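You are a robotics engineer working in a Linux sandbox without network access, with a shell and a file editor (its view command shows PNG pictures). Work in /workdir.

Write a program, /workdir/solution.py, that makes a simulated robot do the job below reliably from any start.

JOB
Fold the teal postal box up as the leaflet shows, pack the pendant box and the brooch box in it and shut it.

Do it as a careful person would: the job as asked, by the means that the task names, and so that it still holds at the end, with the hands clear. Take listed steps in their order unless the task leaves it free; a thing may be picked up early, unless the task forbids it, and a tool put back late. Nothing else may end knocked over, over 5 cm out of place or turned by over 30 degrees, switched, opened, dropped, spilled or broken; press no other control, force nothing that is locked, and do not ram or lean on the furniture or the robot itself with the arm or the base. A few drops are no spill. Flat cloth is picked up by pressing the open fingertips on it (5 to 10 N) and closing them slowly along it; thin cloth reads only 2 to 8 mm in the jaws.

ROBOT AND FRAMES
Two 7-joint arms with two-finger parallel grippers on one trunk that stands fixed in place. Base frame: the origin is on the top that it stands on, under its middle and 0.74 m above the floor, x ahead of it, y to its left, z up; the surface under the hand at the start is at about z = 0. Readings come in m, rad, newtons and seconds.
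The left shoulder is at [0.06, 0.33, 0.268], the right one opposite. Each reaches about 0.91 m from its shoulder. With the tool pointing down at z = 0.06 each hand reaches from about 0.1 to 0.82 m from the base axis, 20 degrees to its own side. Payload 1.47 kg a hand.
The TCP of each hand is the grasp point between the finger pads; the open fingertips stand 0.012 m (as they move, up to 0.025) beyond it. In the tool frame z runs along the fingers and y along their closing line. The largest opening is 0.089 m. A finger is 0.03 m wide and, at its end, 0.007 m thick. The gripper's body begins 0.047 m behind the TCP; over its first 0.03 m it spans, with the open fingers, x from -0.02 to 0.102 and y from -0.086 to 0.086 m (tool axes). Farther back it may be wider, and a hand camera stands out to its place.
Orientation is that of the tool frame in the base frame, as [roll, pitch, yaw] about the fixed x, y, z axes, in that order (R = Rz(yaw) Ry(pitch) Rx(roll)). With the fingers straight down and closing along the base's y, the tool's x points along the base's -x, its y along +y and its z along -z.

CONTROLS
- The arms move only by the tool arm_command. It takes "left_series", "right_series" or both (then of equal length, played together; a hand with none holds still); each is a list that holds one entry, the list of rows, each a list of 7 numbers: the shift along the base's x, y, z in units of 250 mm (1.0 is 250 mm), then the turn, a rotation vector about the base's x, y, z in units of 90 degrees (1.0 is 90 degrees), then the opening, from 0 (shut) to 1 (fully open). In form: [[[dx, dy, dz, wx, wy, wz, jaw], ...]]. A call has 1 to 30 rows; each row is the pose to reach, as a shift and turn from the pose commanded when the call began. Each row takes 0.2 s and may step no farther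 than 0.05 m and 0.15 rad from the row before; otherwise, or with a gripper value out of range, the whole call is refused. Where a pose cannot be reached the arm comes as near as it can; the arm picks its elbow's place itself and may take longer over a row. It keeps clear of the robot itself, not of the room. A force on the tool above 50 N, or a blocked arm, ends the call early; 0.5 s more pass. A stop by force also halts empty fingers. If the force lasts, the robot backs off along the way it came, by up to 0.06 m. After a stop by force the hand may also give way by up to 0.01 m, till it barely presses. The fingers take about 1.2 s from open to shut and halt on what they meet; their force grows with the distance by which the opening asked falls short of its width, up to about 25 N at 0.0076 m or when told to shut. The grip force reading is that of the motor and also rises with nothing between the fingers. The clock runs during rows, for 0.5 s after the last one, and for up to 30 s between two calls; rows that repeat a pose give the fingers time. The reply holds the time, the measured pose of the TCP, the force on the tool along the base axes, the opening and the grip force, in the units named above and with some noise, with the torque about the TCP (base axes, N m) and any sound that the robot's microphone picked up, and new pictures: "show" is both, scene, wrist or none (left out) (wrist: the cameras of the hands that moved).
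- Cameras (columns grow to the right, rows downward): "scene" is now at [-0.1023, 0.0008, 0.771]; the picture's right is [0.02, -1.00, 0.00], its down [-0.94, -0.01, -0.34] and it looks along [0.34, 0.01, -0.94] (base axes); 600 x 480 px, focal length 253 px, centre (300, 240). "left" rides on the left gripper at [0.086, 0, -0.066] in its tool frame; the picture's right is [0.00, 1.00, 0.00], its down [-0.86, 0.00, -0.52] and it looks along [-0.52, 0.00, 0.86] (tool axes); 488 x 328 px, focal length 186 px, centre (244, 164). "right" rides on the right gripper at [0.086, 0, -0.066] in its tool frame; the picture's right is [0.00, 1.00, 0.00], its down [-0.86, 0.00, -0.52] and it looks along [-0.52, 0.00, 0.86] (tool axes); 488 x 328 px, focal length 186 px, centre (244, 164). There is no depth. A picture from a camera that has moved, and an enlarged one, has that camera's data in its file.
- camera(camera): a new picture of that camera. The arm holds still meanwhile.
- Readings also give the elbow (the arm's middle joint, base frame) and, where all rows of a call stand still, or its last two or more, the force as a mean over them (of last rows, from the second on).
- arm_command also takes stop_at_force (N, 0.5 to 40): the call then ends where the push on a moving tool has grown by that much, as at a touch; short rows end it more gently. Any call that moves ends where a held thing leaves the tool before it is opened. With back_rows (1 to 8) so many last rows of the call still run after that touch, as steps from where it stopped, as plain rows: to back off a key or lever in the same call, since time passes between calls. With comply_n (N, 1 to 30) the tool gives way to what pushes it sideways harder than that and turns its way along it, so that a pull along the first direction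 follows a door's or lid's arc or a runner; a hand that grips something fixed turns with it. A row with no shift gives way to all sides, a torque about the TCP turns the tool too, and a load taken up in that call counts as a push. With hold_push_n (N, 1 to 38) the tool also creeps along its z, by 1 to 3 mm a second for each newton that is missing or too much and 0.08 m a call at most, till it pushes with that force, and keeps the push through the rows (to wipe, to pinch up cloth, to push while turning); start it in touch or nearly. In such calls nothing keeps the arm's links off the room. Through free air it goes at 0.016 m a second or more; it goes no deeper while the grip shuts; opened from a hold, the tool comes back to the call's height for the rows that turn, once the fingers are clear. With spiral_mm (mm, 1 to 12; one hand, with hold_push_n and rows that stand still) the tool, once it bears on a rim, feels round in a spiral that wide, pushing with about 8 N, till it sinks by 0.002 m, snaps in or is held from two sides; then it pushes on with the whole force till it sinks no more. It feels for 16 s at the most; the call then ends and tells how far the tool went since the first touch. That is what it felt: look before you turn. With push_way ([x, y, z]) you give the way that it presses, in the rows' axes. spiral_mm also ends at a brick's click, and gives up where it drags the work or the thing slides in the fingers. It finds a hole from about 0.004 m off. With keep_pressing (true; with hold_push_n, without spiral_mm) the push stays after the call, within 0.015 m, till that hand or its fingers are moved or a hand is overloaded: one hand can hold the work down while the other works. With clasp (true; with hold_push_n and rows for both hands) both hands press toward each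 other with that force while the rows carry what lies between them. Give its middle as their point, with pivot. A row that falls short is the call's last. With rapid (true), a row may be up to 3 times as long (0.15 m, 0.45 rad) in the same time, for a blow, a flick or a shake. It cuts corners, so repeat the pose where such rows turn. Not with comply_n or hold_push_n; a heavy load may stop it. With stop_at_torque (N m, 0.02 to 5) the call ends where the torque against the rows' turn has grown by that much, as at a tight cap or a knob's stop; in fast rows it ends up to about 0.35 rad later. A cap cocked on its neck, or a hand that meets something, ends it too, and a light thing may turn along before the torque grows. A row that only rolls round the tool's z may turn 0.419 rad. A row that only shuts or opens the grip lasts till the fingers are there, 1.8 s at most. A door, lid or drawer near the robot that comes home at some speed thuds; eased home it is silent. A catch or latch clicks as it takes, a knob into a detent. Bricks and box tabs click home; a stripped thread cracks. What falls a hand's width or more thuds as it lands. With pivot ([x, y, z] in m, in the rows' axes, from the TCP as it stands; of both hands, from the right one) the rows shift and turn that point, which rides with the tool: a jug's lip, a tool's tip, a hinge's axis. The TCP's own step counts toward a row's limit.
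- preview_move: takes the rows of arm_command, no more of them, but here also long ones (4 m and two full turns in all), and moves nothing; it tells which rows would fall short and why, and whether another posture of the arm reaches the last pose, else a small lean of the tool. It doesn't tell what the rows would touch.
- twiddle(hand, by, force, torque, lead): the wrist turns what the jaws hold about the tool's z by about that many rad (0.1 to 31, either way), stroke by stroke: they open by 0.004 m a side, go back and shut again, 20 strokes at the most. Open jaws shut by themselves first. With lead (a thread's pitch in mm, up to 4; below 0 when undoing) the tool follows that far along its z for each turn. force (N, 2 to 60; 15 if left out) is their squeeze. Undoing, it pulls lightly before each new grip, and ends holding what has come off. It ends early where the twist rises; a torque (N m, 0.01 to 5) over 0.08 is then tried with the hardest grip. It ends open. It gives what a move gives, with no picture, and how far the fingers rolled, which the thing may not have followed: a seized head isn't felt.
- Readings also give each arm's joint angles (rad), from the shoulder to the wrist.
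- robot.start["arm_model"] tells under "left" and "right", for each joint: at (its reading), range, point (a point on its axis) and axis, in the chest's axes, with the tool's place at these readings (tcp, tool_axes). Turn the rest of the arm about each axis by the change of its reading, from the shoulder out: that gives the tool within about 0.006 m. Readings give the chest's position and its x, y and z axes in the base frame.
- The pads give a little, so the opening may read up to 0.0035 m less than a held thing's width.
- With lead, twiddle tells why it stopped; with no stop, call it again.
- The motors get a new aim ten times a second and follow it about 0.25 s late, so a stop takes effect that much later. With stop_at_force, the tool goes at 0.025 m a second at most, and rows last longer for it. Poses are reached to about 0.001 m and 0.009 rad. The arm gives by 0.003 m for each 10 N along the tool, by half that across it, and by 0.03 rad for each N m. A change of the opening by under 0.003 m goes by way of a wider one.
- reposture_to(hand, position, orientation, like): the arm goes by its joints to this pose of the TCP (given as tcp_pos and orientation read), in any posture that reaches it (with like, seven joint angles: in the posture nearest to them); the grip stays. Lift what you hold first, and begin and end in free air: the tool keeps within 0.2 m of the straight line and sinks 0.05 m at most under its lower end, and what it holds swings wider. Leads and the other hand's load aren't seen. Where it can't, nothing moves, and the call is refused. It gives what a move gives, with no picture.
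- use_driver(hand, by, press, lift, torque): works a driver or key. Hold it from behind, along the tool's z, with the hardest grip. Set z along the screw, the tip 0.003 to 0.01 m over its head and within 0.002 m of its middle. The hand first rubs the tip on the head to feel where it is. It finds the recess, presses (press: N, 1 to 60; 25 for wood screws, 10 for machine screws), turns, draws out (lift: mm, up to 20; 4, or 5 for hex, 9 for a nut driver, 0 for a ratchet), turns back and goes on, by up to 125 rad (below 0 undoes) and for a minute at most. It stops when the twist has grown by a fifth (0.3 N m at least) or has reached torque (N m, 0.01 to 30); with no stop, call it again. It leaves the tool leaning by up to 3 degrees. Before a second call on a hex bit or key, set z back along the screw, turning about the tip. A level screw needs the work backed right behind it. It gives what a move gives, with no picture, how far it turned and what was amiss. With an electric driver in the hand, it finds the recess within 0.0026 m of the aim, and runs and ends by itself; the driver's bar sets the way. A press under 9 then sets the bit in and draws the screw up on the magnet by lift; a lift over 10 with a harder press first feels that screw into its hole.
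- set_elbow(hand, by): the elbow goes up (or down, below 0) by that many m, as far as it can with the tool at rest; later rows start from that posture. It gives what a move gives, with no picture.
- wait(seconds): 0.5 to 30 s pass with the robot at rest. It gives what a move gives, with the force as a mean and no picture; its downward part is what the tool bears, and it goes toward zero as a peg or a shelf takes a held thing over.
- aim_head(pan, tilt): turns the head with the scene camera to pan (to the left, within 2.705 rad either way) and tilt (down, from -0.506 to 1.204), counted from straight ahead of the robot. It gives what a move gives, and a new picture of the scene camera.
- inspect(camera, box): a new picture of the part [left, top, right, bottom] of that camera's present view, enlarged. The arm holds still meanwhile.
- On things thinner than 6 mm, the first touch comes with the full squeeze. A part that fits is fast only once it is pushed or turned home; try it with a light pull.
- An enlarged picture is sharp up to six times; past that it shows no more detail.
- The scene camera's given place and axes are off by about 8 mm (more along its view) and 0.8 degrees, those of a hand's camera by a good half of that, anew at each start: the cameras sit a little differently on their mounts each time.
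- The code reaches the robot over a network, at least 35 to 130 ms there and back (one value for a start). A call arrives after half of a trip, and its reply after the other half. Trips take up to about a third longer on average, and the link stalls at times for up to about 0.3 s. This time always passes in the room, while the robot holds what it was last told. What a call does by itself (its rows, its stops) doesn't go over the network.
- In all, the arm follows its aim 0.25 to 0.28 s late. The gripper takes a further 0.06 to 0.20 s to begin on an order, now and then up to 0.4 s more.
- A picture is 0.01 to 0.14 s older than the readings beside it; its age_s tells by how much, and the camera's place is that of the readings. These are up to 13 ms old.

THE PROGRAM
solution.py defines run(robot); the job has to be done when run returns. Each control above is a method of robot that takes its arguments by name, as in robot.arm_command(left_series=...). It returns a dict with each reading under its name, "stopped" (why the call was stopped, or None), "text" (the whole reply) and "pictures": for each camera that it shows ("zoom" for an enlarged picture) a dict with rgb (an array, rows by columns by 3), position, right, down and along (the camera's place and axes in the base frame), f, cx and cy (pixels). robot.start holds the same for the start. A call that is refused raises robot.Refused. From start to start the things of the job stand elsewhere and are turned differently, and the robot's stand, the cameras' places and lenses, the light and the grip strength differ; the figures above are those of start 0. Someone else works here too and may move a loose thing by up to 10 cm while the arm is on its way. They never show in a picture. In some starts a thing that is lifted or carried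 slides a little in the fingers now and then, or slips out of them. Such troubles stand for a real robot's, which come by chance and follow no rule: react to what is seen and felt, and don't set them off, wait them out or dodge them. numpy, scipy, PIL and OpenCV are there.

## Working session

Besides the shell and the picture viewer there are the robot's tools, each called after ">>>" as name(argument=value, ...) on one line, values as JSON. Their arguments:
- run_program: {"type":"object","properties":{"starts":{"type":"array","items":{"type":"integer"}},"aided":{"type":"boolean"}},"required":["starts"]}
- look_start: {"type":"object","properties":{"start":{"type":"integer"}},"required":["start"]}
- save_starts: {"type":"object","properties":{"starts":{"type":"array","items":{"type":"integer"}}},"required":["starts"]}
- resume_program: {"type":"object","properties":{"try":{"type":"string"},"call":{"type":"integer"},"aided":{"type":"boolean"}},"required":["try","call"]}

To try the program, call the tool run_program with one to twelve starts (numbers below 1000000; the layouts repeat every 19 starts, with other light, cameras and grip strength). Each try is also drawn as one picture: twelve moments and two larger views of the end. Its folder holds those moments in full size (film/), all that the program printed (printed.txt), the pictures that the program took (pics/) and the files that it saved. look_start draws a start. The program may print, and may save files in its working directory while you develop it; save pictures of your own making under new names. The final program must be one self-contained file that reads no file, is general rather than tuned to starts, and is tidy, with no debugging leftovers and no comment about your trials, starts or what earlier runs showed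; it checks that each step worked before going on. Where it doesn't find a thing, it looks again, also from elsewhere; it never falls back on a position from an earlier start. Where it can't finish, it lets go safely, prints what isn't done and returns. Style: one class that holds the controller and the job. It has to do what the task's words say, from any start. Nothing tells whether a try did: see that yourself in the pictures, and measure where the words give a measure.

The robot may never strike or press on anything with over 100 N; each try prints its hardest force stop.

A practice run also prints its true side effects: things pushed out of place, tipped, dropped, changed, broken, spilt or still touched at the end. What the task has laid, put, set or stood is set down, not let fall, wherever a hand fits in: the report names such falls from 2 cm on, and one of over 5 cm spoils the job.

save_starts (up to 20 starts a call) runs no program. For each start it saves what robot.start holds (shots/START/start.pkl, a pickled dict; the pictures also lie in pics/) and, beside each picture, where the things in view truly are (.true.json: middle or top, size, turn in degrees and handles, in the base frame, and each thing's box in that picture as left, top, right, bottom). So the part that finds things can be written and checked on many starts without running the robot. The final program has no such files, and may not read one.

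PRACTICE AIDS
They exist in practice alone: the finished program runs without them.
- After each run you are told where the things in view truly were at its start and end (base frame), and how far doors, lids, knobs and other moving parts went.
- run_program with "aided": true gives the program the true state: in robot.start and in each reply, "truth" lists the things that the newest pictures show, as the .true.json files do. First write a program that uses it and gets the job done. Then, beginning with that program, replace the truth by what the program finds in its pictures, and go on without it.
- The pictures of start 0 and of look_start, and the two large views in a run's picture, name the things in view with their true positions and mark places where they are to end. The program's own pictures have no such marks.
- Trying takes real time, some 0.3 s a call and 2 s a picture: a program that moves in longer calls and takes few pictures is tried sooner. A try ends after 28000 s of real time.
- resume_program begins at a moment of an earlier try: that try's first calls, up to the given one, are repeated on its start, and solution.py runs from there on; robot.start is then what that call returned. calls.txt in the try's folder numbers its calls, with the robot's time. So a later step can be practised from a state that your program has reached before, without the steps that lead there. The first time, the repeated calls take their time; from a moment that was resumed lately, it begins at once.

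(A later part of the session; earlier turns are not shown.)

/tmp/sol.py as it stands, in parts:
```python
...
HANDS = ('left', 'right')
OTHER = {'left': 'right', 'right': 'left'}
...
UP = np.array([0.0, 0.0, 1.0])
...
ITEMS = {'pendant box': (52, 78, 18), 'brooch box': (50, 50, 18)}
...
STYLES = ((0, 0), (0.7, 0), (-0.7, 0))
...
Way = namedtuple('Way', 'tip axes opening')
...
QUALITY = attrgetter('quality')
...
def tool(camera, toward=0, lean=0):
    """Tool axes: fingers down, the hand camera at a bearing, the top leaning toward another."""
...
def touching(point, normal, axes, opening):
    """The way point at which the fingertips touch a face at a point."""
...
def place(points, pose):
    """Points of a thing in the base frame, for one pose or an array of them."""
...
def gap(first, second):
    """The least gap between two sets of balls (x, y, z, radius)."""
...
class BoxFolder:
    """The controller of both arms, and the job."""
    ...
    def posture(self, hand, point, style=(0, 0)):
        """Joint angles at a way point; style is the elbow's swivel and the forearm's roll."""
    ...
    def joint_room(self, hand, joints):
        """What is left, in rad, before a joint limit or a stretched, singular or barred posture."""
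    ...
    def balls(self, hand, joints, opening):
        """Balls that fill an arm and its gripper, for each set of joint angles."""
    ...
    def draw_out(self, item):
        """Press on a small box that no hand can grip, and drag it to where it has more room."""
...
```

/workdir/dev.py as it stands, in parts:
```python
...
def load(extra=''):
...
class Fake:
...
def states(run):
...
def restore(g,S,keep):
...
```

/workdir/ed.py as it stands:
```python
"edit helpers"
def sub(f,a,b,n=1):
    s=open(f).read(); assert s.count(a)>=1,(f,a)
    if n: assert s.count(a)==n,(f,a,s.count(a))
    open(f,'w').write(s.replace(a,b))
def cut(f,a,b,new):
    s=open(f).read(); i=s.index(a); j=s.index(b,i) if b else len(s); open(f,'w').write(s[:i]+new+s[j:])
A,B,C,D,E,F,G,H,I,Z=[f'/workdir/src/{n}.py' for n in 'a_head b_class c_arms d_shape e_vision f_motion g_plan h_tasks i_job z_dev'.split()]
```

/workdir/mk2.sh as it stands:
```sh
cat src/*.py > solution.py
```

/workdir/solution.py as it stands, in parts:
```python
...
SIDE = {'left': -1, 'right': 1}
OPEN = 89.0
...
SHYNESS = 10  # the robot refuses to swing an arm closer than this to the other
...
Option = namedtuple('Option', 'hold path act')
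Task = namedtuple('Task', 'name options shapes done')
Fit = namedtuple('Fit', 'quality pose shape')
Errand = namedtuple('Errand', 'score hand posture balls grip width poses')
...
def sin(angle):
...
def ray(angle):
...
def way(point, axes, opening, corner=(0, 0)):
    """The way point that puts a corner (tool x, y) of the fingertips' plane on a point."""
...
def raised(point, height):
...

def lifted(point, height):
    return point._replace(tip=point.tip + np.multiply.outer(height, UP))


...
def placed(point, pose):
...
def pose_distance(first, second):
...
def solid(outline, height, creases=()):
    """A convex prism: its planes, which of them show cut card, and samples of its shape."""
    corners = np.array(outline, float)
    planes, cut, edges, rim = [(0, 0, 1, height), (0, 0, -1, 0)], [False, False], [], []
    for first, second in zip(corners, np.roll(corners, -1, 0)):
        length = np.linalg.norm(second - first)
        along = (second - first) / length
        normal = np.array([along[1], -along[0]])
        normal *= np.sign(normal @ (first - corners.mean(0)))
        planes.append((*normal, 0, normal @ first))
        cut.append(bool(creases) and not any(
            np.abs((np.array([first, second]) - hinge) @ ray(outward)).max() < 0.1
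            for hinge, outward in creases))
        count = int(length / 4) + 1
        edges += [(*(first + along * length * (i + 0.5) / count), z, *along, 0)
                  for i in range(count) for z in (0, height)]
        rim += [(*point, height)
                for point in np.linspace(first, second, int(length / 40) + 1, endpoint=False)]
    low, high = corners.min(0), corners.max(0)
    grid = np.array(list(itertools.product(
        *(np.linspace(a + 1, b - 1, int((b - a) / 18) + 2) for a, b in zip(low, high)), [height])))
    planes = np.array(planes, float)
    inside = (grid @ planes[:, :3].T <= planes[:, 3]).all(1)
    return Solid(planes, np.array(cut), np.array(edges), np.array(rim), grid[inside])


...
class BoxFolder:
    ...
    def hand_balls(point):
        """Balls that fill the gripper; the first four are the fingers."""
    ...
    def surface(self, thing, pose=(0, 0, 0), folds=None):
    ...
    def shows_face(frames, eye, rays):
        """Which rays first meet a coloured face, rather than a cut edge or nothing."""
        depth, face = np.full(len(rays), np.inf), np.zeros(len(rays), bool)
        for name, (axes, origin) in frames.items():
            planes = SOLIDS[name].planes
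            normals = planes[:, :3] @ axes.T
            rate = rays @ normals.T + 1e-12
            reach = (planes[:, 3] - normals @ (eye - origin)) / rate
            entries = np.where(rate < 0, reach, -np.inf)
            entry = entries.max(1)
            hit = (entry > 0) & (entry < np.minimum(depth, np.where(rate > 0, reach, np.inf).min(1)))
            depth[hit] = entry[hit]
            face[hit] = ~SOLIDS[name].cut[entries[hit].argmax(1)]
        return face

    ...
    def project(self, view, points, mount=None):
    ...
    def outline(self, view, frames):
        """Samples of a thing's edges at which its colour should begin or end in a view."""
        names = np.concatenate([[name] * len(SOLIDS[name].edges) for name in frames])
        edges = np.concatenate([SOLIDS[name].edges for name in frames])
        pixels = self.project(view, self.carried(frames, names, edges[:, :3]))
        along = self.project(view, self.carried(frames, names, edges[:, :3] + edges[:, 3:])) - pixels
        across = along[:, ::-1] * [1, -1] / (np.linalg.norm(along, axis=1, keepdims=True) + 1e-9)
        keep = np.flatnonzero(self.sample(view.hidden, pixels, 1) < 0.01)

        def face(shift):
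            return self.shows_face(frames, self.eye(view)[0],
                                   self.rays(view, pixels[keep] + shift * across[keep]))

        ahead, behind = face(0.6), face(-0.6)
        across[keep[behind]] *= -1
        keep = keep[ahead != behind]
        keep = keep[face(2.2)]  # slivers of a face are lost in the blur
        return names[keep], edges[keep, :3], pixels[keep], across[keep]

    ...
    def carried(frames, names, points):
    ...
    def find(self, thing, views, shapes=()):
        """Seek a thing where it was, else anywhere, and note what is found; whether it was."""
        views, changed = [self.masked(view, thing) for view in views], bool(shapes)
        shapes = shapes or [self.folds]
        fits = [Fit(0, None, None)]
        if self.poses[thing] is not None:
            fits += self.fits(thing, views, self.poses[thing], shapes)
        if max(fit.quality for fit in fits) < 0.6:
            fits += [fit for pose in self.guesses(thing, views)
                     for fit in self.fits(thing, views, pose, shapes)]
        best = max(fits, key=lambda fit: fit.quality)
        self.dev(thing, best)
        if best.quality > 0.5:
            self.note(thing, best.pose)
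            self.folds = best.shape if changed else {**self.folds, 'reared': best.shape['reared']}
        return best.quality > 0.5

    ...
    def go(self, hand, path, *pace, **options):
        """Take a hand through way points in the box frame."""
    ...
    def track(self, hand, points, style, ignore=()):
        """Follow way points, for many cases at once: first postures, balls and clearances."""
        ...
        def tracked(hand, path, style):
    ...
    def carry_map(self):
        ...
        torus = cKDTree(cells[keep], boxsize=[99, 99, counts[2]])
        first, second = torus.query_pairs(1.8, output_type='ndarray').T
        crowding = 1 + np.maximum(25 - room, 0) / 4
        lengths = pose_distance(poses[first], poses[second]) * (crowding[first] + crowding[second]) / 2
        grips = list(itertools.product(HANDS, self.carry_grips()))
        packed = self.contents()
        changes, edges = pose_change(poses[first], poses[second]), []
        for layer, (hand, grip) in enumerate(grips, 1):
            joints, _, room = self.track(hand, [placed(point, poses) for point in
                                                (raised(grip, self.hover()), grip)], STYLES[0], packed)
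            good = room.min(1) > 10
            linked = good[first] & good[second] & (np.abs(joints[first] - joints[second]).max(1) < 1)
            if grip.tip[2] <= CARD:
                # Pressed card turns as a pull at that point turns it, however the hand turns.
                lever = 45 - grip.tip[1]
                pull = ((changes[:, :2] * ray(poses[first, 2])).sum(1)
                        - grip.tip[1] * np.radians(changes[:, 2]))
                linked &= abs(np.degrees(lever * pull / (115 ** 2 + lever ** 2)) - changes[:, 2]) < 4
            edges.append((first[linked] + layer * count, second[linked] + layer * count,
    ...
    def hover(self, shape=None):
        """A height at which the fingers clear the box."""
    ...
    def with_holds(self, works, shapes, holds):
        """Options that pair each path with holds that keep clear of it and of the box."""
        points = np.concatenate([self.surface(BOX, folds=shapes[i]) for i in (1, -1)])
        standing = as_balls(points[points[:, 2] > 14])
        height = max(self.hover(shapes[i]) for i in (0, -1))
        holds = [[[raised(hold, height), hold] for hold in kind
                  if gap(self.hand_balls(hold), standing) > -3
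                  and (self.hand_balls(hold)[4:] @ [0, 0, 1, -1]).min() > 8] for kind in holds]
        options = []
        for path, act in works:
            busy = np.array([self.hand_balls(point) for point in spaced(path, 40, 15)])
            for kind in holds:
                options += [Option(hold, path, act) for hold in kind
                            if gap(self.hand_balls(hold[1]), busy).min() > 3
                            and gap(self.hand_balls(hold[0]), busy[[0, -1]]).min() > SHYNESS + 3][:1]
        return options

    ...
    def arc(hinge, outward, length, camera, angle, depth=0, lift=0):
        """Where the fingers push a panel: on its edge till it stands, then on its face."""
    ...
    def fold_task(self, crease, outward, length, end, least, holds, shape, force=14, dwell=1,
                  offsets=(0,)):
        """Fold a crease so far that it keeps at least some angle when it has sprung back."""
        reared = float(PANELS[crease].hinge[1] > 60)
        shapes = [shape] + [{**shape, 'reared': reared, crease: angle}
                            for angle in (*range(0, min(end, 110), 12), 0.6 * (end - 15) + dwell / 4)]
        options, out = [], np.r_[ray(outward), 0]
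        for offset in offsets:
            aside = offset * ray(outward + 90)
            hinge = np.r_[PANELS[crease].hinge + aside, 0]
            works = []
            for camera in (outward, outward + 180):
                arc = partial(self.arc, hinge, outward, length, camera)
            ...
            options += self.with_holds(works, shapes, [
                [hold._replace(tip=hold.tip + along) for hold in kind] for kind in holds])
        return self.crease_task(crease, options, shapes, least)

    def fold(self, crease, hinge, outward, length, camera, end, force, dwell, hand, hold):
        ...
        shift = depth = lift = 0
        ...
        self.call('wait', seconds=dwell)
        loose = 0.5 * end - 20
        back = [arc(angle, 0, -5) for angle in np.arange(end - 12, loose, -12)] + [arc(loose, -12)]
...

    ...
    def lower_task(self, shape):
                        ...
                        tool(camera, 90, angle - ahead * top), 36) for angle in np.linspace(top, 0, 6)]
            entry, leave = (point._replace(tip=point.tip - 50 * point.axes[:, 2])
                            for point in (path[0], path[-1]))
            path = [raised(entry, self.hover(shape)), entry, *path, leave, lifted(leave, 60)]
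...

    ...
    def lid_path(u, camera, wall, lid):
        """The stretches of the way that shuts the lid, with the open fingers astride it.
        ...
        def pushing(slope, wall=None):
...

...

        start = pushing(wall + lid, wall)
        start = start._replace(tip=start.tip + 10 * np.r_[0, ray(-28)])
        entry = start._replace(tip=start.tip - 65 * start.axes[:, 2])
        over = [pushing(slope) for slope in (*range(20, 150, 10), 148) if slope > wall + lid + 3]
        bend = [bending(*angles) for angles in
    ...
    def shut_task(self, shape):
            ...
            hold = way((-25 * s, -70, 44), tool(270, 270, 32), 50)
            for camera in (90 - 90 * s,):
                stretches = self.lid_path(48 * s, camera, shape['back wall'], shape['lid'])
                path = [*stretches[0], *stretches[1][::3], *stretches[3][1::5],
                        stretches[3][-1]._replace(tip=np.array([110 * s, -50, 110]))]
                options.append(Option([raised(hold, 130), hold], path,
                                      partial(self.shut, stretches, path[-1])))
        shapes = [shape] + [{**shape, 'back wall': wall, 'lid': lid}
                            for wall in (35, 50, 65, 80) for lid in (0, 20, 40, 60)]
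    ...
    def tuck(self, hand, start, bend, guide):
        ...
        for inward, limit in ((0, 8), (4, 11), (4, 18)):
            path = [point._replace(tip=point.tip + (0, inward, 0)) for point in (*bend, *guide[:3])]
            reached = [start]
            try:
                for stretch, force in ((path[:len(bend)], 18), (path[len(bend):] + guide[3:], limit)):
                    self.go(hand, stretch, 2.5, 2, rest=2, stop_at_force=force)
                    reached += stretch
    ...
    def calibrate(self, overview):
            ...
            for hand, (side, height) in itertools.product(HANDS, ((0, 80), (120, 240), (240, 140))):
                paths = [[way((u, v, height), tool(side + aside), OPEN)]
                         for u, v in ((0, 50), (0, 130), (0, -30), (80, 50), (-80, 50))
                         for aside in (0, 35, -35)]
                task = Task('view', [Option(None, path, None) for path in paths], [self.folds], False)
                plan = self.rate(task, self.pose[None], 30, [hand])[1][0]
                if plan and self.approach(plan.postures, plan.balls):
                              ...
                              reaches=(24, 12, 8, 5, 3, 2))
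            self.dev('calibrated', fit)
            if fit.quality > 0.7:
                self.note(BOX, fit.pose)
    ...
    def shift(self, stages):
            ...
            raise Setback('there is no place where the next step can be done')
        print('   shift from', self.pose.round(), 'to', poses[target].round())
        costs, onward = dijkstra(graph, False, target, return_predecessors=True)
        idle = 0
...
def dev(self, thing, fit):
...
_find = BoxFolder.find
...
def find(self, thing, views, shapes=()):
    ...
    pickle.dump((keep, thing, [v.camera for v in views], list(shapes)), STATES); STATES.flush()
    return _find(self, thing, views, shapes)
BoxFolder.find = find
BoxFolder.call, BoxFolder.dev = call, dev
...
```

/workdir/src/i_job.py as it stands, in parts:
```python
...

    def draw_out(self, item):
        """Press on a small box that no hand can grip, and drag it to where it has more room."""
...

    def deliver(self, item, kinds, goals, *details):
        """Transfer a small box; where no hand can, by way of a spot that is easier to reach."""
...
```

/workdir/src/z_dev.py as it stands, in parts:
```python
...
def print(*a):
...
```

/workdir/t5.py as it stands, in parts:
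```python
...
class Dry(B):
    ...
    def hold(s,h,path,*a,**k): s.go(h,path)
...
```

```bash
cd /workdir && export OMP_NUM_THREADS=1 && sh mk2.sh && cat dev.py | head -60 && cat > t29.py <<'EOF'
from dev import *
S=load(); globals().update({k:v for k,v in S.items() if not k.startswith('__')})
run,count,item=sys.argv[1],int(sys.argv[2]),sys.argv[3]+' box'
g=BoxFolder(Fake(int(run.split('start')[1])%19))
keep=[k for k,*_ in states(run) if k['count']<=count][-1]; restore(g,S,keep)
print(g.poses, [g.arms[h]['points'][0] for h in HANDS], g.leaflet)
start, half = g.poses[item], np.divide(ITEMS[item], (2, 2, 1))
spots = np.array(list(itertools.product((0, -1, 1), (0, -1, 1), [1]))) * (half - (13, 13, 0))
keys=[(lean,tuple(spot.round()),camera,behind) for lean in (0, 20, 35, 50) for spot in place(spots, start) for camera in range(0, 360, 30) for behind in (0, 180,90,270)]
presses = [touching(np.array(spot), UP, tool(camera, camera + behind, lean), 8) for lean,spot,camera,behind in keys]
tips, axes, _ = map(np.array, zip(*presses))
for hand in HANDS:
  for style in STYLES:
    first, ok = g.posture(hand, Way(tips,axes,8), style)
    b=g.balls(hand,first,8)
    wrist_down, fingers, palm = b[..., 14:, :], b[..., 17:21, :], b[..., 21:, :]
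    foot=g.foot(OTHER[hand])
    terms=np.array([g.room(b[:,4:],[item]),gap(wrist_down, b[..., :7, :]) - 12,gap(b[..., 7:, :], foot) - 8, gap(fingers, foot) - 36, gap(palm, foot) - 22,200 * (g.joint_room(hand, first) - 0.06)])
    room=np.where(ok,terms.min(0),-999)
    for i in np.argsort(-room)[:3]: print(hand,style,keys[i],terms[:,i].round())
EOF
python t29.py 075_start26 50 pendant
```

```text
"offline helpers"
import glob,pickle,json,sys,time
import numpy as np
np.set_printoptions(precision=1,suppress=True,linewidth=200)
def load(extra=''):
    fs=sorted(glob.glob('/workdir/src/[a-y]*.py')); g={'__name__':'sol'}
    src=''.join(open(f).read() for f in fs); open('/tmp/sol.py','w').write(src)
    exec(compile(src,'/tmp/sol.py','exec'),g); g['BoxFolder'].dev=lambda *a:None; return g
class Fake:
    class Refused(Exception): pass
    def __init__(s,n): s.start=pickle.load(open(f'/workdir/shots/{n}/start.pkl','rb'))
def truth(n,cam='scene'):
    T=json.load(open(f'/workdir/shots/{n}/pics/000_{cam}.true.json')); T=T if isinstance(T,list) else T.get('things',T)
    return {t['name']:t for t in T}
IDS=[i for i in range(19) if i!=15]
def sheet(ims,cols,out='/workdir/pics/a.png'):
    import cv2
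    h=max(i.shape[0] for i in ims); w=max(i.shape[1] for i in ims); M=np.zeros((h*((len(ims)+cols-1)//cols),w*cols,3),np.uint8)
    for k,i in enumerate(ims): M[k//cols*h:k//cols*h+i.shape[0],k%cols*w:k%cols*w+i.shape[1]]=i if i.ndim==3 else i[...,None]
    cv2.imwrite(out,M[...,::-1])
def states(run):
    f=open(glob.glob(f'/workdir/runs/{run}*')[0]+'/states.pkl','rb'); L=[]
    try:
        while 1: L.append(pickle.load(f))
    except EOFError: return L
def restore(g,S,keep):
    import copy; keep=copy.deepcopy(keep); g.__dict__.update(keep); g.aim={h:S['Way'](*w) for h,w in keep['aim'].items()}
def pair(a,b):
    D=np.linalg.norm(a[:,None,:3]-b[None,:,:3],axis=-1)-a[:,None,3]-b[None,:,3]; i,j=np.unravel_index(D.argmin(),D.shape); return int(D.min()),int(i),int(j)
{'postal box': array([168.3, -34.7, 108.5]), 'pendant box': array([  72.3, -270. ,  -74.4]), 'brooch box': array([285.2, 187.6,  26.8])} [array([ 60.1, 330. , 267.9]), array([  60.1, -330. ,  267.9])] [-130.9  -59.7   93.3]
left (0, 0) (50, (np.float64(94.0), np.float64(-251.0), np.float64(18.0)), 270, 90) [166. 291.   1. -27.   2. 105.]
left (0, 0) (50, (np.float64(94.0), np.float64(-251.0), np.float64(18.0)), 90, 270) [141. 291.   1. -27.   2. 105.]
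left (0, 0) (50, (np.float64(94.0), np.float64(-251.0), np.float64(18.0)), 30, 90) [  7. 245.   0. -28.   5. 120.]
left (0.7, 0) (50, (np.float64(94.0), np.float64(-251.0), np.float64(18.0)), 270, 90) [156. 283.   1. -27.   2. 100.]
left (0.7, 0) (50, (np.float64(94.0), np.float64(-251.0), np.float64(18.0)), 90, 270) [141. 283.   1. -27.   2.  68.]
left (0.7, 0) (50, (np.float64(94.0), np.float64(-251.0), np.float64(18.0)), 30, 90) [  7. 212.   0. -28.   5. 121.]
left (-0.7, 0) (50, (np.float64(94.0), np.float64(-251.0), np.float64(18.0)), 270, 90) [ 76. 302.   1. -27.   2. 103.]
left (-0.7, 0) (50, (np.float64(94.0), np.float64(-251.0), np.float64(18.0)), 90, 270) [ 76. 302.   1. -27.   2. 103.]
left (-0.7, 0) (50, (np.float64(94.0), np.float64(-251.0), np.float64(18.0)), 30, 90) [ -9. 269.   0. -28.   5.  73.]
right (0, 0) (50, (np.float64(94.0), np.float64(-251.0), np.float64(18.0)), 60, 90) [ 74.  -2. 366. 451. 359.  50.]
right (0, 0) (50, (np.float64(94.0), np.float64(-251.0), np.float64(18.0)), 270, 90) [125.  -2. 463. 464. 449.  77.]
right (0, 0) (50, (np.float64(94.0), np.float64(-251.0), np.float64(18.0)), 90, 270) [125.  -2. 410. 464. 396.  77.]
right (0.7, 0) (50, (np.float64(94.0), np.float64(-251.0), np.float64(18.0)), 60, 90) [ 74.  -2. 373. 451. 359.  45.]
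right (0.7, 0) (50, (np.float64(94.0), np.float64(-251.0), np.float64(18.0)), 270, 90) [146.  -2. 463. 464. 449.  67.]
right (0.7, 0) (50, (np.float64(94.0), np.float64(-251.0), np.float64(18.0)), 90, 270) [141.  -2. 410. 464. 396.  67.]
right (-0.7, 0) (50, (np.float64(94.0), np.float64(-251.0), np.float64(18.0)), 60, 90) [ 69.  -2. 357. 451. 359.  32.]
right (-0.7, 0) (50, (np.float64(94.0), np.float64(-251.0), np.float64(18.0)), 270, 90) [104.  -2. 463. 464. 449.  54.]
right (-0.7, 0) (50, (np.float64(94.0), np.float64(-251.0), np.float64(18.0)), 90, 270) [104.  -2. 410. 464. 396.  54.]
```

```bash
cd /workdir && export OMP_NUM_THREADS=1 && python - <<'EOF'
from ed import *
s=open(I).read(); i=s.index('    def draw_out'); j=s.index('    def deliver')
open('old/draw_out.py','w').write(s[i:j]); open(I,'w').write(s[:i]+s[j:])
EOF
sh mk2.sh; awk 'length>100{print FILENAME":"FNR": "length}' src/[a-y]*.py; (timeout 500 python t5.py 1 3 > /tmp/d1.txt 2>&1 & timeout 500 python t5.py 0 8 > /tmp/d2.txt 2>&1; wait); cat /tmp/d1.txt /tmp/d2.txt
```

```text
src/a_head.py:167: 101
src/c_arms.py:100: 107
src/d_shape.py:57: 101
src/e_vision.py:213: 101
src/f_motion.py:66: 102
src/g_plan.py:47: 102
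src/g_plan.py:85: 103
src/g_plan.py:91: 103
src/g_plan.py:93: 101
src/g_plan.py:99: 101
src/h_tasks.py:31: 101
src/h_tasks.py:55: 102
src/h_tasks.py:115: 105
src/h_tasks.py:132: 102
src/h_tasks.py:140: 101
src/h_tasks.py:288: 102
src/h_tasks.py:304: 101
src/h_tasks.py:343: 103
src/h_tasks.py:436: 102
src/i_job.py:58: 102
src/i_job.py:95: 101
src/i_job.py:132: 102
src/i_job.py:330: 102
src/i_job.py:338: 101
== 1 [224.5  26.8  85.3]TT items [array([150., 550., -90.]), array([300., 500.,  45.])] > [274. 177. 175.] > [299. 227. 155.]TT > [274. 227. 165.]   DONE 276 45s
== 3 [237.5 264.2 210.6]TT items [array([700., 400.,  90.]), array([700., 200., 180.])] > [438. 214. 121.] > [438. 214.  91.]TT > [363. 239.  41.]   DONE 263 53s
== 0 [152.8 -29.8 282.3]TT items [array([ 450., -450., -180.]), array([500., 400., -90.])] > [253. -80. 352.] > [303. -55. 362.] > [ 278. -205.  382.]TT   DONE 268 53s
== 8 [152.1  21.9  91.8]TT items [array([250., 500.,   0.]), array([ 300., -400.,    0.])] > [202.  22.  92.]~ > [272. 172. 172.] > [247. 147. 192.]TT > [247. 222. 172.]   DONE 283 61s
```

```bash
cd /workdir && awk 'length>100{print FILENAME":"FNR":"; print}' src/[a-y]*.py
```

```text
src/a_head.py:167:
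    squares = ((first[..., :3] ** 2).sum(-1, keepdims=True) - 2 * first[..., :3] @ second[..., :3, :]
src/c_arms.py:100:
                  (0.5 * shoulder + 0.5 * upper - 25 * hump[:, 1], 58), (0.2 * shoulder + 0.8 * upper, 52),
src/d_shape.py:57:
            hit = (entry > 0) & (entry < np.minimum(depth, np.where(rate > 0, reach, np.inf).min(1)))
src/e_vision.py:213:
        along = self.project(view, self.carried(frames, names, edges[:, :3] + edges[:, 3:])) - pixels
src/f_motion.py:66:
            (0, -120, 120), (270, 360, 460), (330, 430, 220), (-10, 15, -35, 40, -60, 70, -85, 100))))
src/g_plan.py:47:
                postures[OTHER[hand]], held, held_room = tracked(OTHER[hand], option.hold, hold_style)
src/g_plan.py:85:
        lengths = pose_distance(poses[first], poses[second]) * (crowding[first] + crowding[second]) / 2
src/g_plan.py:91:
                                                (raised(grip, self.hover()), grip)], STYLES[0], packed)
src/g_plan.py:93:
            linked = good[first] & good[second] & (np.abs(joints[first] - joints[second]).max(1) < 1)
src/g_plan.py:99:
                linked &= abs(np.degrees(lever * pull / (115 ** 2 + lever ** 2)) - changes[:, 2]) < 4
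src/h_tasks.py:31:
                            and gap(self.hand_balls(hold[0]), busy[[0, -1]]).min() > SHYNESS + 3][:1]
src/h_tasks.py:55:
            self.go(hand, [path[-1]._replace(tip=path[-1].tip + brace - 1.2 * depth * UP)], 2, rest=2)
src/h_tasks.py:115:
            return touching(hinge + far * out + (length * sin(angle) - under + lift) * UP, out, axes, 25)
src/h_tasks.py:132:
                            for angle in (*range(0, min(end, 110), 12), 0.6 * (end - 15) + dwell / 4)]
src/h_tasks.py:140:
                path = [arc(0, -8), *map(arc, (30, 60, min(end, 90), end)), arc(0.5 * end - 20, -12)]
src/h_tasks.py:288:
                    path.append(touching(point, out, tool(camera, 270, max(angle - 12, 0) * 0.8), 25))
src/h_tasks.py:304:
                            for wall in (30, 50, 70) for top, inner in ((45, 0), (45, 25), (50, 50))]
src/h_tasks.py:343:
                        tool(camera, 90, angle - ahead * top), 36) for angle in np.linspace(top, 0, 6)]
src/h_tasks.py:436:
                for stretch, force in ((path[:len(bend)], 18), (path[len(bend):] + guide[3:], limit)):
src/i_job.py:58:
                task = Task('view', [Option(None, path, None) for path in paths], [self.folds], False)
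src/i_job.py:95:
        things = np.concatenate([self.surface(thing, pose)[::2] for thing, pose in self.poses.items()
src/i_job.py:132:
                    found.append(Errand(score[i], hand, first[i], balls[i], grip, width, poses[:, i]))
src/i_job.py:330:
            [partial(self.ear_task, name, which, 79) for name in SIDE for which in ('front', 'back')],
src/i_job.py:338:
            [partial(self.pack_task, 'pendant box', -30), partial(self.pack_task, 'brooch box', 44)],
```

```bash
cd /workdir && export OMP_NUM_THREADS=1 && python - <<'EOF'
from ed import *
sub(A,"""    squares = ((first[..., :3] ** 2).sum(-1, keepdims=True) - 2 * first[..., :3] @ second[..., :3, :]
               + (second[..., :3, :] ** 2).sum(-2, keepdims=True))
""","""    one, two = first[..., :3], second[..., :3, :]
    squares = (one ** 2).sum(-1, keepdims=True) - 2 * one @ two + (two ** 2).sum(-2, keepdims=True)
""")
sub(C,"""58), (0.2 * shoulder + 0.8 * upper, 52),
                  (elbow, 56),""","""58),
                  (0.2 * shoulder + 0.8 * upper, 52), (elbow, 56),""")
sub(D,"""            entry = entries.max(1)
            hit = (entry > 0) & (entry < np.minimum(depth, np.where(rate > 0, reach, np.inf).min(1)))
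""","""            entry, outlet = entries.max(1), np.where(rate > 0, reach, np.inf).min(1)
            hit = (entry > 0) & (entry < np.minimum(depth, outlet))
""")
sub(E,"""        pixels = self.project(view, self.carried(frames, names, edges[:, :3]))
        along = self.project(view, self.carried(frames, names, edges[:, :3] + edges[:, 3:])) - pixels
""","""        pixels, onward = (self.project(view, self.carried(frames, names, points))
                          for points in (edges[:, :3], edges[:, :3] + edges[:, 3:]))
        along = onward - pixels
""")
sub(F,"""        grid = np.array(list(itertools.product(
            (0, -120, 120), (270, 360, 460), (330, 430, 220), (-10, 15, -35, 40, -60, 70, -85, 100))))
""","""        grid = np.array(list(itertools.product((0, -120, 120), (270, 360, 460), (330, 430, 220),
                                               (-10, 15, -35, 40, -60, 70, -85, 100))))
""")
sub(G,"""                postures[OTHER[hand]], held, held_room = tracked(OTHER[hand], option.hold, hold_style)
""","""                helper = OTHER[hand]
                postures[helper], held, held_room = tracked(helper, option.hold, hold_style)
""")
sub(G,"""        lengths = pose_distance(poses[first], poses[second]) * (crowding[first] + crowding[second]) / 2
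""","""        lengths = (pose_distance(poses[first], poses[second])
                   * (crowding[first] + crowding[second]) / 2)
""")
sub(G,"""            joints, _, room = self.track(hand, [placed(point, poses) for point in
                                                (raised(grip, self.hover()), grip)], STYLES[0], packed)
""","""            path = [placed(point, poses) for point in (raised(grip, self.hover()), grip)]
            joints, _, room = self.track(hand, path, STYLES[0], packed)
""")
sub(G,"""            linked = good[first] & good[second] & (np.abs(joints[first] - joints[second]).max(1) < 1)
""","""            linked = good[first] & good[second] & (abs(joints[first] - joints[second]).max(1) < 1)
""")
sub(G,"""                linked &= abs(np.degrees(lever * pull / (115 ** 2 + lever ** 2)) - changes[:, 2]) < 4
""","""                veer = np.degrees(lever * pull / (115 ** 2 + lever ** 2))
                linked &= abs(veer - changes[:, 2]) < 4
""")
sub(H,"""                options += [Option(hold, path, act) for hold in kind
                            if gap(self.hand_balls(hold[1]), busy).min() > 3
                            and gap(self.hand_balls(hold[0]), busy[[0, -1]]).min() > SHYNESS + 3][:1]
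""","""                apart = [hold for hold in kind if gap(self.hand_balls(hold[1]), busy).min() > 3
                         and gap(self.hand_balls(hold[0]), busy[[0, -1]]).min() > SHYNESS + 3]
                options += [Option(hold, path, act) for hold in apart[:1]]
""")
sub(H,"""            self.go(hand, [path[-1]._replace(tip=path[-1].tip + brace - 1.2 * depth * UP)], 2, rest=2)
""","""            self.go(hand, [lifted(shifted(path[-1], brace), -1.2 * depth)], 2, rest=2)
""")
sub(A,'''def lifted(point, height):
    return point._replace(tip=point.tip + np.multiply.outer(height, UP))
''','''def shifted(point, shift):
    return point._replace(tip=point.tip + shift)


def lifted(point, height):
    return shifted(point, np.multiply.outer(height, UP))
''')
sub(H,"""            return touching(hinge + far * out + (length * sin(angle) - under + lift) * UP, out, axes, 25)
""","""            high = length * sin(angle) - under + lift
            return touching(hinge + far * out + high * UP, out, axes, 25)
""")
sub(H,"""        shapes = [shape] + [{**shape, 'reared': reared, crease: angle}
                            for angle in (*range(0, min(end, 110), 12), 0.6 * (end - 15) + dwell / 4)]
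""","""        kept = 0.6 * (end - 15) + dwell / 4
        shapes = [shape] + [{**shape, 'reared': reared, crease: angle}
                            for angle in (*range(0, min(end, 110), 12), kept)]
""")
sub(H,"""                path = [arc(0, -8), *map(arc, (30, 60, min(end, 90), end)), arc(0.5 * end - 20, -12)]
""","""                path = [arc(0, -8), *map(arc, (30, 60, min(end, 90), end)), arc(end / 2 - 20, -12)]
""")
sub(H,"loose = 0.5 * end - 20","loose = end / 2 - 20")
sub(H,"""                    path.append(touching(point, out, tool(camera, 270, max(angle - 12, 0) * 0.8), 25))
""","""                    lean = max(angle - 12, 0) * 0.8
                    path.append(touching(point, out, tool(camera, 270, lean), 25))
""")
sub(H,"""                            for wall in (30, 50, 70) for top, inner in ((45, 0), (45, 25), (50, 50))]
""","""                            for wall in (30, 50, 70)
                            for top, inner in ((45, 0), (45, 25), (50, 50))]
""")
sub(H,"""                        tool(camera, 90, angle - ahead * top), 36) for angle in np.linspace(top, 0, 6)]
""","""                        tool(camera, 90, angle - ahead * top), 36)
                    for angle in np.linspace(top, 0, 6)]
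""")
sub(H,"""            path = [point._replace(tip=point.tip + (0, inward, 0)) for point in (*bend, *guide[:3])]
            reached = [start]
            try:
                for stretch, force in ((path[:len(bend)], 18), (path[len(bend):] + guide[3:], limit)):
""","""            bent, guided = ([shifted(point, (0, inward, 0)) for point in stretch]
                            for stretch in (bend, guide[:3]))
            reached = [start]
            try:
                for stretch, force in ((bent, 18), (guided + guide[3:], limit)):
""")
sub(H,"[hold._replace(tip=hold.tip + along) for hold in kind]","[shifted(hold, along) for hold in kind]")
sub(H,"""entry, leave = (point._replace(tip=point.tip - 50 * point.axes[:, 2])
                            for point in (path[0], path[-1]))""","""entry, leave = (shifted(point, -50 * point.axes[:, 2]) for point in (path[0], path[-1]))""")
sub(H,"""        start = pushing(wall + lid, wall)
        start = start._replace(tip=start.tip + 10 * np.r_[0, ray(-28)])
        entry = start._replace(tip=start.tip - 65 * start.axes[:, 2])
""","""        start = shifted(pushing(wall + lid, wall), 10 * np.r_[0, ray(-28)])
        entry = shifted(start, -65 * start.axes[:, 2])
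""")
sub(H,"""            for camera in (90 - 90 * s,):
                stretches = self.lid_path(48 * s, camera, shape['back wall'], shape['lid'])
                path = [*stretches[0], *stretches[1][::3], *stretches[3][1::5],
                        stretches[3][-1]._replace(tip=np.array([110 * s, -50, 110]))]
                options.append(Option([raised(hold, 130), hold], path,
                                      partial(self.shut, stretches, path[-1])))
""","""            stretches = self.lid_path(48 * s, 90 - 90 * s, shape['back wall'], shape['lid'])
            entry, over, _, guide = stretches
            away = guide[-1]._replace(tip=np.array([110 * s, -50, 110]))
            options.append(Option([raised(hold, 130), hold], [*entry, *over[::3], *guide[1::5], away],
                                  partial(self.shut, stretches, away)))
""")
sub(H,"""            options.append(Option([raised(hold, 130), hold], [*entry, *over[::3], *guide[1::5], away],
                                  partial(self.shut, stretches, away)))
""","""            path = [*entry, *over[::3], *guide[1::5], away]
            act = partial(self.shut, stretches, away)
            options.append(Option([raised(hold, 130), hold], path, act))
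""")
sub(I,"""                paths = [[way((u, v, height), tool(side + aside), OPEN)]
                         for u, v in ((0, 50), (0, 130), (0, -30), (80, 50), (-80, 50))
                         for aside in (0, 35, -35)]
                task = Task('view', [Option(None, path, None) for path in paths], [self.folds], False)
""","""                options = [Option(None, [way((u, v, height), tool(side + aside), OPEN)], None)
                           for u, v in ((0, 50), (0, 130), (0, -30), (80, 50), (-80, 50))
                           for aside in (0, 35, -35)]
                task = Task('view', options, [self.folds], False)
""")
sub(I,"""        things = np.concatenate([self.surface(thing, pose)[::2] for thing, pose in self.poses.items()
                                 if thing != item and pose is not None])
""","""        things = np.concatenate([self.surface(thing, pose)[::2]
                                 for thing, pose in self.poses.items()
                                 if thing != item and pose is not None])
""")
sub(I,"""                    found.append(Errand(score[i], hand, first[i], balls[i], grip, width, poses[:, i]))
""","""                    found.append(Errand(score[i], hand, first[i], balls[i], grip, width,
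                                        poses[:, i]))
""")
sub(I,"""[partial(self.ear_task, name, which, 79) for name in SIDE for which in ('front', 'back')],""",
"""[partial(self.ear_task, name, end, 79) for name in SIDE for end in ('front', 'back')],""")
sub(I,"""[partial(self.pack_task, 'pendant box', -30), partial(self.pack_task, 'brooch box', 44)],""",
"""[partial(self.pack_task, item, u) for item, u in zip(ITEMS, (-30, 44))],""")
# dev hooks out of the main source
sub(E,"        self.dev(thing, best)\n","")
sub(I,"            self.dev('calibrated', fit)\n","")
sub(I,"        print('   shift from', self.pose.round(), 'to', poses[target].round())\n","")
sub(Z,"""    return _find(self, thing, views, shapes)
""","""    self.got = [Fit(0, None, None)]
    found = _find(self, thing, views, shapes)
    self.dev(thing, max(self.got, key=QUALITY))
    return found
_fits, _refine, _best = BoxFolder.fits, BoxFolder.refine, BoxFolder.best_place
def fits(self, *a):
    r = _fits(self, *a); self.got += r; return r
def refine(self, *a, **k):
    r = _refine(self, *a, **k)
    if k.get('cameras'): self.dev('calib' + str(len(k['cameras'])), r)
    return r
def best_place(self, stages, poses, costs):
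    r = _best(self, stages, poses, costs)
    print('   shift from', self.pose.round(), 'to', None if r is None else poses[r].round()); return r
BoxFolder.fits, BoxFolder.refine, BoxFolder.best_place = fits, refine, best_place
""")
EOF
sh mk2.sh; awk 'length>100{print FILENAME":"FNR":"; print}' src/[a-y]*.py; python -m pyflakes solution.py 2>/dev/null | head; (timeout 500 python t5.py 1 3 > /tmp/d1.txt 2>&1 & timeout 500 python t5.py 0 8 > /tmp/d2.txt 2>&1; wait); cat /tmp/d1.txt /tmp/d2.txt
```

```text
== 1 [224.5  26.8  85.3]TT items [array([150., 550., -90.]), array([300., 500.,  45.])]TT   DONE 276 46s
== 3 [237.5 264.2 210.6]TT items [array([700., 400.,  90.]), array([700., 200., 180.])]TT   DONE 263 54s
== 0 [152.8 -29.8 282.3]TT items [array([ 450., -450., -180.]), array([500., 400., -90.])]TT   DONE 268 53s
== 8 [152.1  21.9  91.8]TT items [array([250., 500.,   0.]), array([ 300., -400.,    0.])]~TT   DONE 283 62s
```

>>> run_program(starts=[45,46,47,48,49,50,51,52,54,55,57,59], aided=true)

```text
start 45: the program ran to its end; ended at 1187 s after 687 calls; force stops 0; side effects: none; picture: runs/087_start45/film.png
truly, at the start (base frame, m): teal postal box middle [0.168, -0.034, 0.002], turned 109.0 degrees; pendant box middle [0.167, -0.241, 0.009], turned 100.0 degrees; teal postal box inside top [0.167, -0.035, 0.003], turned 109.0 degrees; brooch box middle [0.251, 0.182, 0.009], turned -153.0 degrees; teal postal box inner wall middle [0.299, 0.01, 0.002], turned to -0.0 degrees (shut 90.0, open 0.0); teal postal box wall top middle [0.275, 0.002, 0.002], turned to -0.0 degrees (shut 90.0, open 0.0); teal postal box front wall middle [0.251, -0.007, 0.002], turned to -0.0 degrees (shut 90.0, open 0.0); teal postal box right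 front ear middle [0.218, 0.097, 0.002], turned to -0.0 degrees (shut 90.0, open 0.0); teal postal box left front ear middle [0.288, -0.109, 0.002], turned to -0.0 degrees (shut 90.0, open 0.0); teal postal box right side middle [0.133, 0.069, 0.002], turned to 0.0 degrees (shut 90.0, open 0.0); teal postal box left side middle [0.204, -0.138, 0.002], turned to 0.0 degrees (shut 90.0, open 0.0)
truly, at the end (base frame, m): teal postal box middle [0.268, -0.187, 0.002], turned 7.0 degrees; teal postal box inside top [0.268, -0.186, 0.003], turned 7.0 degrees; teal postal box wall top middle [0.276, -0.248, 0.047], turned to 84.5 degrees (shut 90.0, open 0.0); teal postal box lid middle [0.267, -0.18, 0.045], turned to 94.5 degrees (shut 90.0, open 0.0); teal postal box front wall middle [0.277, -0.251, 0.024], turned to 89.4 degrees (shut 90.0, open 0.0); teal postal box inner wall middle [0.276, -0.244, 0.025], turned to 94.5 degrees (shut 90.0, open 0.0); teal postal box lid flap middle [0.275, -0.24, 0.025], turned to 85.1 degrees (shut 90.0, open 0.0); teal postal box right lid wing middle [0.348, -0.172, 0.028], turned to 94.5 degrees (shut 90.0, open 0.0); teal postal box right side middle [0.354, -0.176, 0.024], turned to 89.5 degrees (shut 90.0, open 0.0); teal postal box left side middle [0.182, -0.198, 0.024], turned to 89.6 degrees (shut 90.0, open 0.0); teal postal box back wall middle [0.26, -0.123, 0.024], turned to 87.3 degrees (shut 90.0, open 0.0)
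truly, parts that move: teal postal box inner wall turns from 90 (shut) to 0 (open) degrees: -0 at the start, -0 to 108.1 on the way, 94.5 at the end; teal postal box wall top turns from 90 (shut) to 0 (open) degrees: -0 at the start, -0 to 98.6 on the way, 84.5 at the end; teal postal box front wall turns from 90 (shut) to 0 (open) degrees: -0 at the start, -0 to 90.7 on the way, 89.4 at the end; teal postal box right front ear turns from 90 (shut) to 0 (open) degrees: -0 at the start, -10.9 to 159.2 on the way, 89.6 at the end; teal postal box left front ear turns from 90 (shut) to 0 (open) degrees: -0 at the start, -8.7 to 159.4 on the way, 89.6 at the end; teal postal box right side turns from 90 (shut) to 0 (open) degrees: 0 at the start, 0 to 139.6 on the way, 89.5 at the end; teal postal box left side turns from 90 (shut) to 0 (open) degrees: 0 at the start, 0 to 138.6 on the way, 89.6 at the end; teal postal box left back ear turns from 90 (shut) to 0 (open) degrees: 0 at the start, -8.7 to 167.8 on the way, 89.4 at the end
The postal box is folded, packed and shut.

start 46: the program ran to its end; ended at 1359 s after 736 calls; force stops 0; side effects: none; picture: runs/087_start46/film.png
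truly, at the start (base frame, m): teal postal box middle [0.137, 0.015, 0.002], turned 91.0 degrees; pendant box middle [0.259, -0.191, 0.009], turned 3.0 degrees; teal postal box inside top [0.136, 0.015, 0.003], turned 91.0 degrees; brooch box middle [0.22, 0.235, 0.009], turned -8.0 degrees; teal postal box right front ear middle [0.224, 0.126, 0.002], turned to -0.0 degrees (shut 90.0, open 0.0); teal postal box left front ear middle [0.229, -0.092, 0.002], turned to -0.0 degrees (shut 90.0, open 0.0); teal postal box inner wall middle [0.275, 0.018, 0.002], turned to -0.0 degrees (shut 90.0, open 0.0); teal postal box wall top middle [0.25, 0.018, 0.002], turned to -0.0 degrees (shut 90.0, open 0.0); teal postal box front wall middle [0.224, 0.017, 0.002], turned to -0.0 degrees (shut 90.0, open 0.0); teal postal box right side middle [0.135, 0.124, 0.002], turned to 0.0 degrees (shut 90.0, open 0.0); teal postal box left side middle [0.14, -0.094, 0.002], turned to 0.0 degrees (shut 90.0, open 0.0)
truly, at the end (base frame, m): teal postal box middle [0.251, 0.216, 0.002], turned 171.0 degrees; teal postal box inside top [0.25, 0.214, 0.003], turned 171.0 degrees; teal postal box wall top middle [0.26, 0.276, 0.047], turned to 82.7 degrees (shut 90.0, open 0.0); teal postal box lid middle [0.249, 0.209, 0.045], turned to 94.4 degrees (shut 90.0, open 0.0); teal postal box inner wall middle [0.259, 0.272, 0.025], turned to 96.3 degrees (shut 90.0, open 0.0); teal postal box front wall middle [0.26, 0.279, 0.024], turned to 89.4 degrees (shut 90.0, open 0.0); teal postal box left side middle [0.336, 0.203, 0.024], turned to 89.8 degrees (shut 90.0, open 0.0); teal postal box back wall middle [0.241, 0.151, 0.024], turned to 87.3 degrees (shut 90.0, open 0.0);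 teal postal box right side middle [0.165, 0.229, 0.024], turned to 89.5 degrees (shut 90.0, open 0.0)
truly, parts that move: teal postal box right front ear turns from 90 (shut) to 0 (open) degrees: -0 at the start, -12.7 to 163.4 on the way, 89.6 at the end; teal postal box left front ear turns from 90 (shut) to 0 (open) degrees: -0 at the start, -6.3 to 160.6 on the way, 89.6 at the end; teal postal box inner wall turns from 90 (shut) to 0 (open) degrees: -0 at the start, -0 to 108.4 on the way, 96.3 at the end; teal postal box wall top turns from 90 (shut) to 0 (open) degrees: -0 at the start, -0.1 to 97.7 on the way, 82.7 at the end; teal postal box front wall turns from 90 (shut) to 0 (open) degrees: -0 at the start, -0 to 90.6 on the way, 89.4 at the end; teal postal box right side turns from 90 (shut) to 0 (open) degrees: 0 at the start, 0 to 140.5 on the way, 89.5 at the end; teal postal box left side turns from 90 (shut) to 0 (open) degrees: 0 at the start, 0 to 137.5 on the way, 89.8 at the end; teal postal box right back ear turns from 90 (shut) to 0 (open) degrees: 0 at the start, -12.7 to 168.5 on the way, 89.4 at the end
The postal box is folded, packed and shut.

start 47: the program ran to its end; ended at 1629 s after 746 calls; force stops 0; side effects: none; picture: runs/087_start47/film.png
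truly, at the start (base frame, m): teal postal box middle [0.099, 0.163, 0.002], turned -114.0 degrees; pendant box middle [0.216, 0.43, 0.009], turned -101.0 degrees; teal postal box inside top [0.101, 0.163, 0.003], turned -114.0 degrees; brooch box middle [0.092, -0.136, 0.009], turned 133.0 degrees; postal box leaflet middle [0.5, 0.141, 0.133], turned -83.0 degrees; teal postal box lid flap middle [0.323, 0.064, 0.002], turned to 0.0 degrees (shut 90.0, open 0.0); teal postal box lid middle [0.253, 0.095, 0.002], turned to -0.0 degrees (shut 90.0, open 0.0); teal postal box left lid wing middle [0.295, 0.184, 0.002], turned to 0.0 degrees (shut 90.0, open 0.0); teal postal box right lid wing middle [0.215, 0.004, 0.002], turned to 0.0 degrees (shut 90.0, open 0.0); teal postal box back wall middle [0.178, 0.128, 0.002], turned to -0.0 degrees (shut 90.0, open 0.0); teal postal box left back ear middle [0.222, 0.228, 0.002], turned to 0.0 degrees (shut 90.0, open 0.0); teal postal box right back ear middle [0.133, 0.029, 0.002], turned to 0.0 degrees (shut 90.0, open 0.0); teal postal box left side middle [0.144, 0.263, 0.002], turned to 0.0 degrees (shut 90.0, open 0.0)
truly, at the end (base frame, m): teal postal box inside top [0.325, -0.195, 0.003], turned 23.0 degrees; teal postal box wall top middle [0.35, -0.253, 0.047], turned to 82.6 degrees (shut 90.0, open 0.0); teal postal box lid middle [0.323, -0.19, 0.045], turned to 94.0 degrees (shut 90.0, open 0.0); teal postal box lid flap middle [0.347, -0.245, 0.026], turned to 85.6 degrees (shut 90.0, open 0.0); teal postal box inner wall middle [0.348, -0.249, 0.025], turned to 96.5 degrees (shut 90.0, open 0.0); teal postal box front wall middle [0.351, -0.256, 0.024], turned to 89.4 degrees (shut 90.0, open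 0.0); teal postal box left side middle [0.246, -0.231, 0.024], turned to 89.4 degrees (shut 90.0, open 0.0); postal box leaflet middle [0.504, 0.142, 0.133], turned -82.0 degrees; teal postal box right lid wing middle [0.398, -0.16, 0.029], turned to 95.2 degrees (shut 90.0, open 0.0); teal postal box right side middle [0.406, -0.162, 0.024], turned to 89.7 degrees (shut 90.0, open 0.0); teal postal box back wall middle [0.3, -0.136, 0.024], turned to 87.3 degrees (shut 90.0, open 0.0)
truly, parts that move: teal postal box lid flap turns from 90 (shut) to 0 (open) degrees: 0 at the start, 0 to 95 on the way, 85.6 at the end; teal postal box lid turns from 90 (shut) to 0 (open) degrees: -0 at the start, -0.1 to 94 on the way, 94 at the end; teal postal box left lid wing turns from 90 (shut) to 0 (open) degrees: 0 at the start, 0 to 172 on the way, 95.2 at the end; teal postal box right lid wing turns from 90 (shut) to 0 (open) degrees: 0 at the start, 0 to 171.9 on the way, 95.2 at the end; teal postal box back wall turns from 90 (shut) to 0 (open) degrees: -0 at the start, -0.4 to 90.6 on the way, 87.3 at the end; teal postal box left back ear turns from 90 (shut) to 0 (open) degrees: 0 at the start, -7 to 168.2 on the way, 89.4 at the end; teal postal box right back ear turns from 90 (shut) to 0 (open) degrees: 0 at the start, -8.1 to 166.9 on the way, 89.4 at the end; teal postal box left side turns from 90 (shut) to 0 (open) degrees: 0 at the start, 0 to 137.8 on the way, 89.4 at the end
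The postal box is folded, packed and shut.

start 48: the program ran to its end; ended at 1320 s after 712 calls; force stops 0; side effects: none; picture: runs/087_start48/film.png
truly, at the start (base frame, m): teal postal box middle [0.179, -0.018, 0.002], turned 76.0 degrees; pendant box middle [0.135, -0.214, 0.009], turned -114.0 degrees; teal postal box inside top [0.177, -0.017, 0.003], turned 76.0 degrees; brooch box middle [0.196, 0.263, 0.009], turned 97.0 degrees; teal postal box inner wall middle [0.313, -0.05, 0.002], turned to -0.0 degrees (shut 90.0, open 0.0); teal postal box left front ear middle [0.24, -0.145, 0.002], turned to -0.0 degrees (shut 90.0, open 0.0); teal postal box wall top middle [0.288, -0.044, 0.002], turned to -0.0 degrees (shut 90.0, open 0.0); teal postal box front wall middle [0.263, -0.038, 0.002], turned to -0.0 degrees (shut 90.0, open 0.0); teal postal box right front ear middle [0.291, 0.067, 0.002], turned to -0.0 degrees (shut 90.0, open 0.0); teal postal box right side middle [0.204, 0.088, 0.002], turned to 0.0 degrees (shut 90.0, open 0.0); teal postal box left side middle [0.153, -0.124, 0.002], turned to 0.0 degrees (shut 90.0, open 0.0); teal postal box right back ear middle [0.121, 0.108, 0.002], turned to 0.0 degrees (shut 90.0, open 0.0); teal postal box left back ear middle [0.069, -0.103, 0.002], turned to 0.0 degrees (shut 90.0, open 0.0); teal postal box back wall middle [0.094, 0.003, 0.002], turned to -0.0 degrees (shut 90.0, open 0.0)
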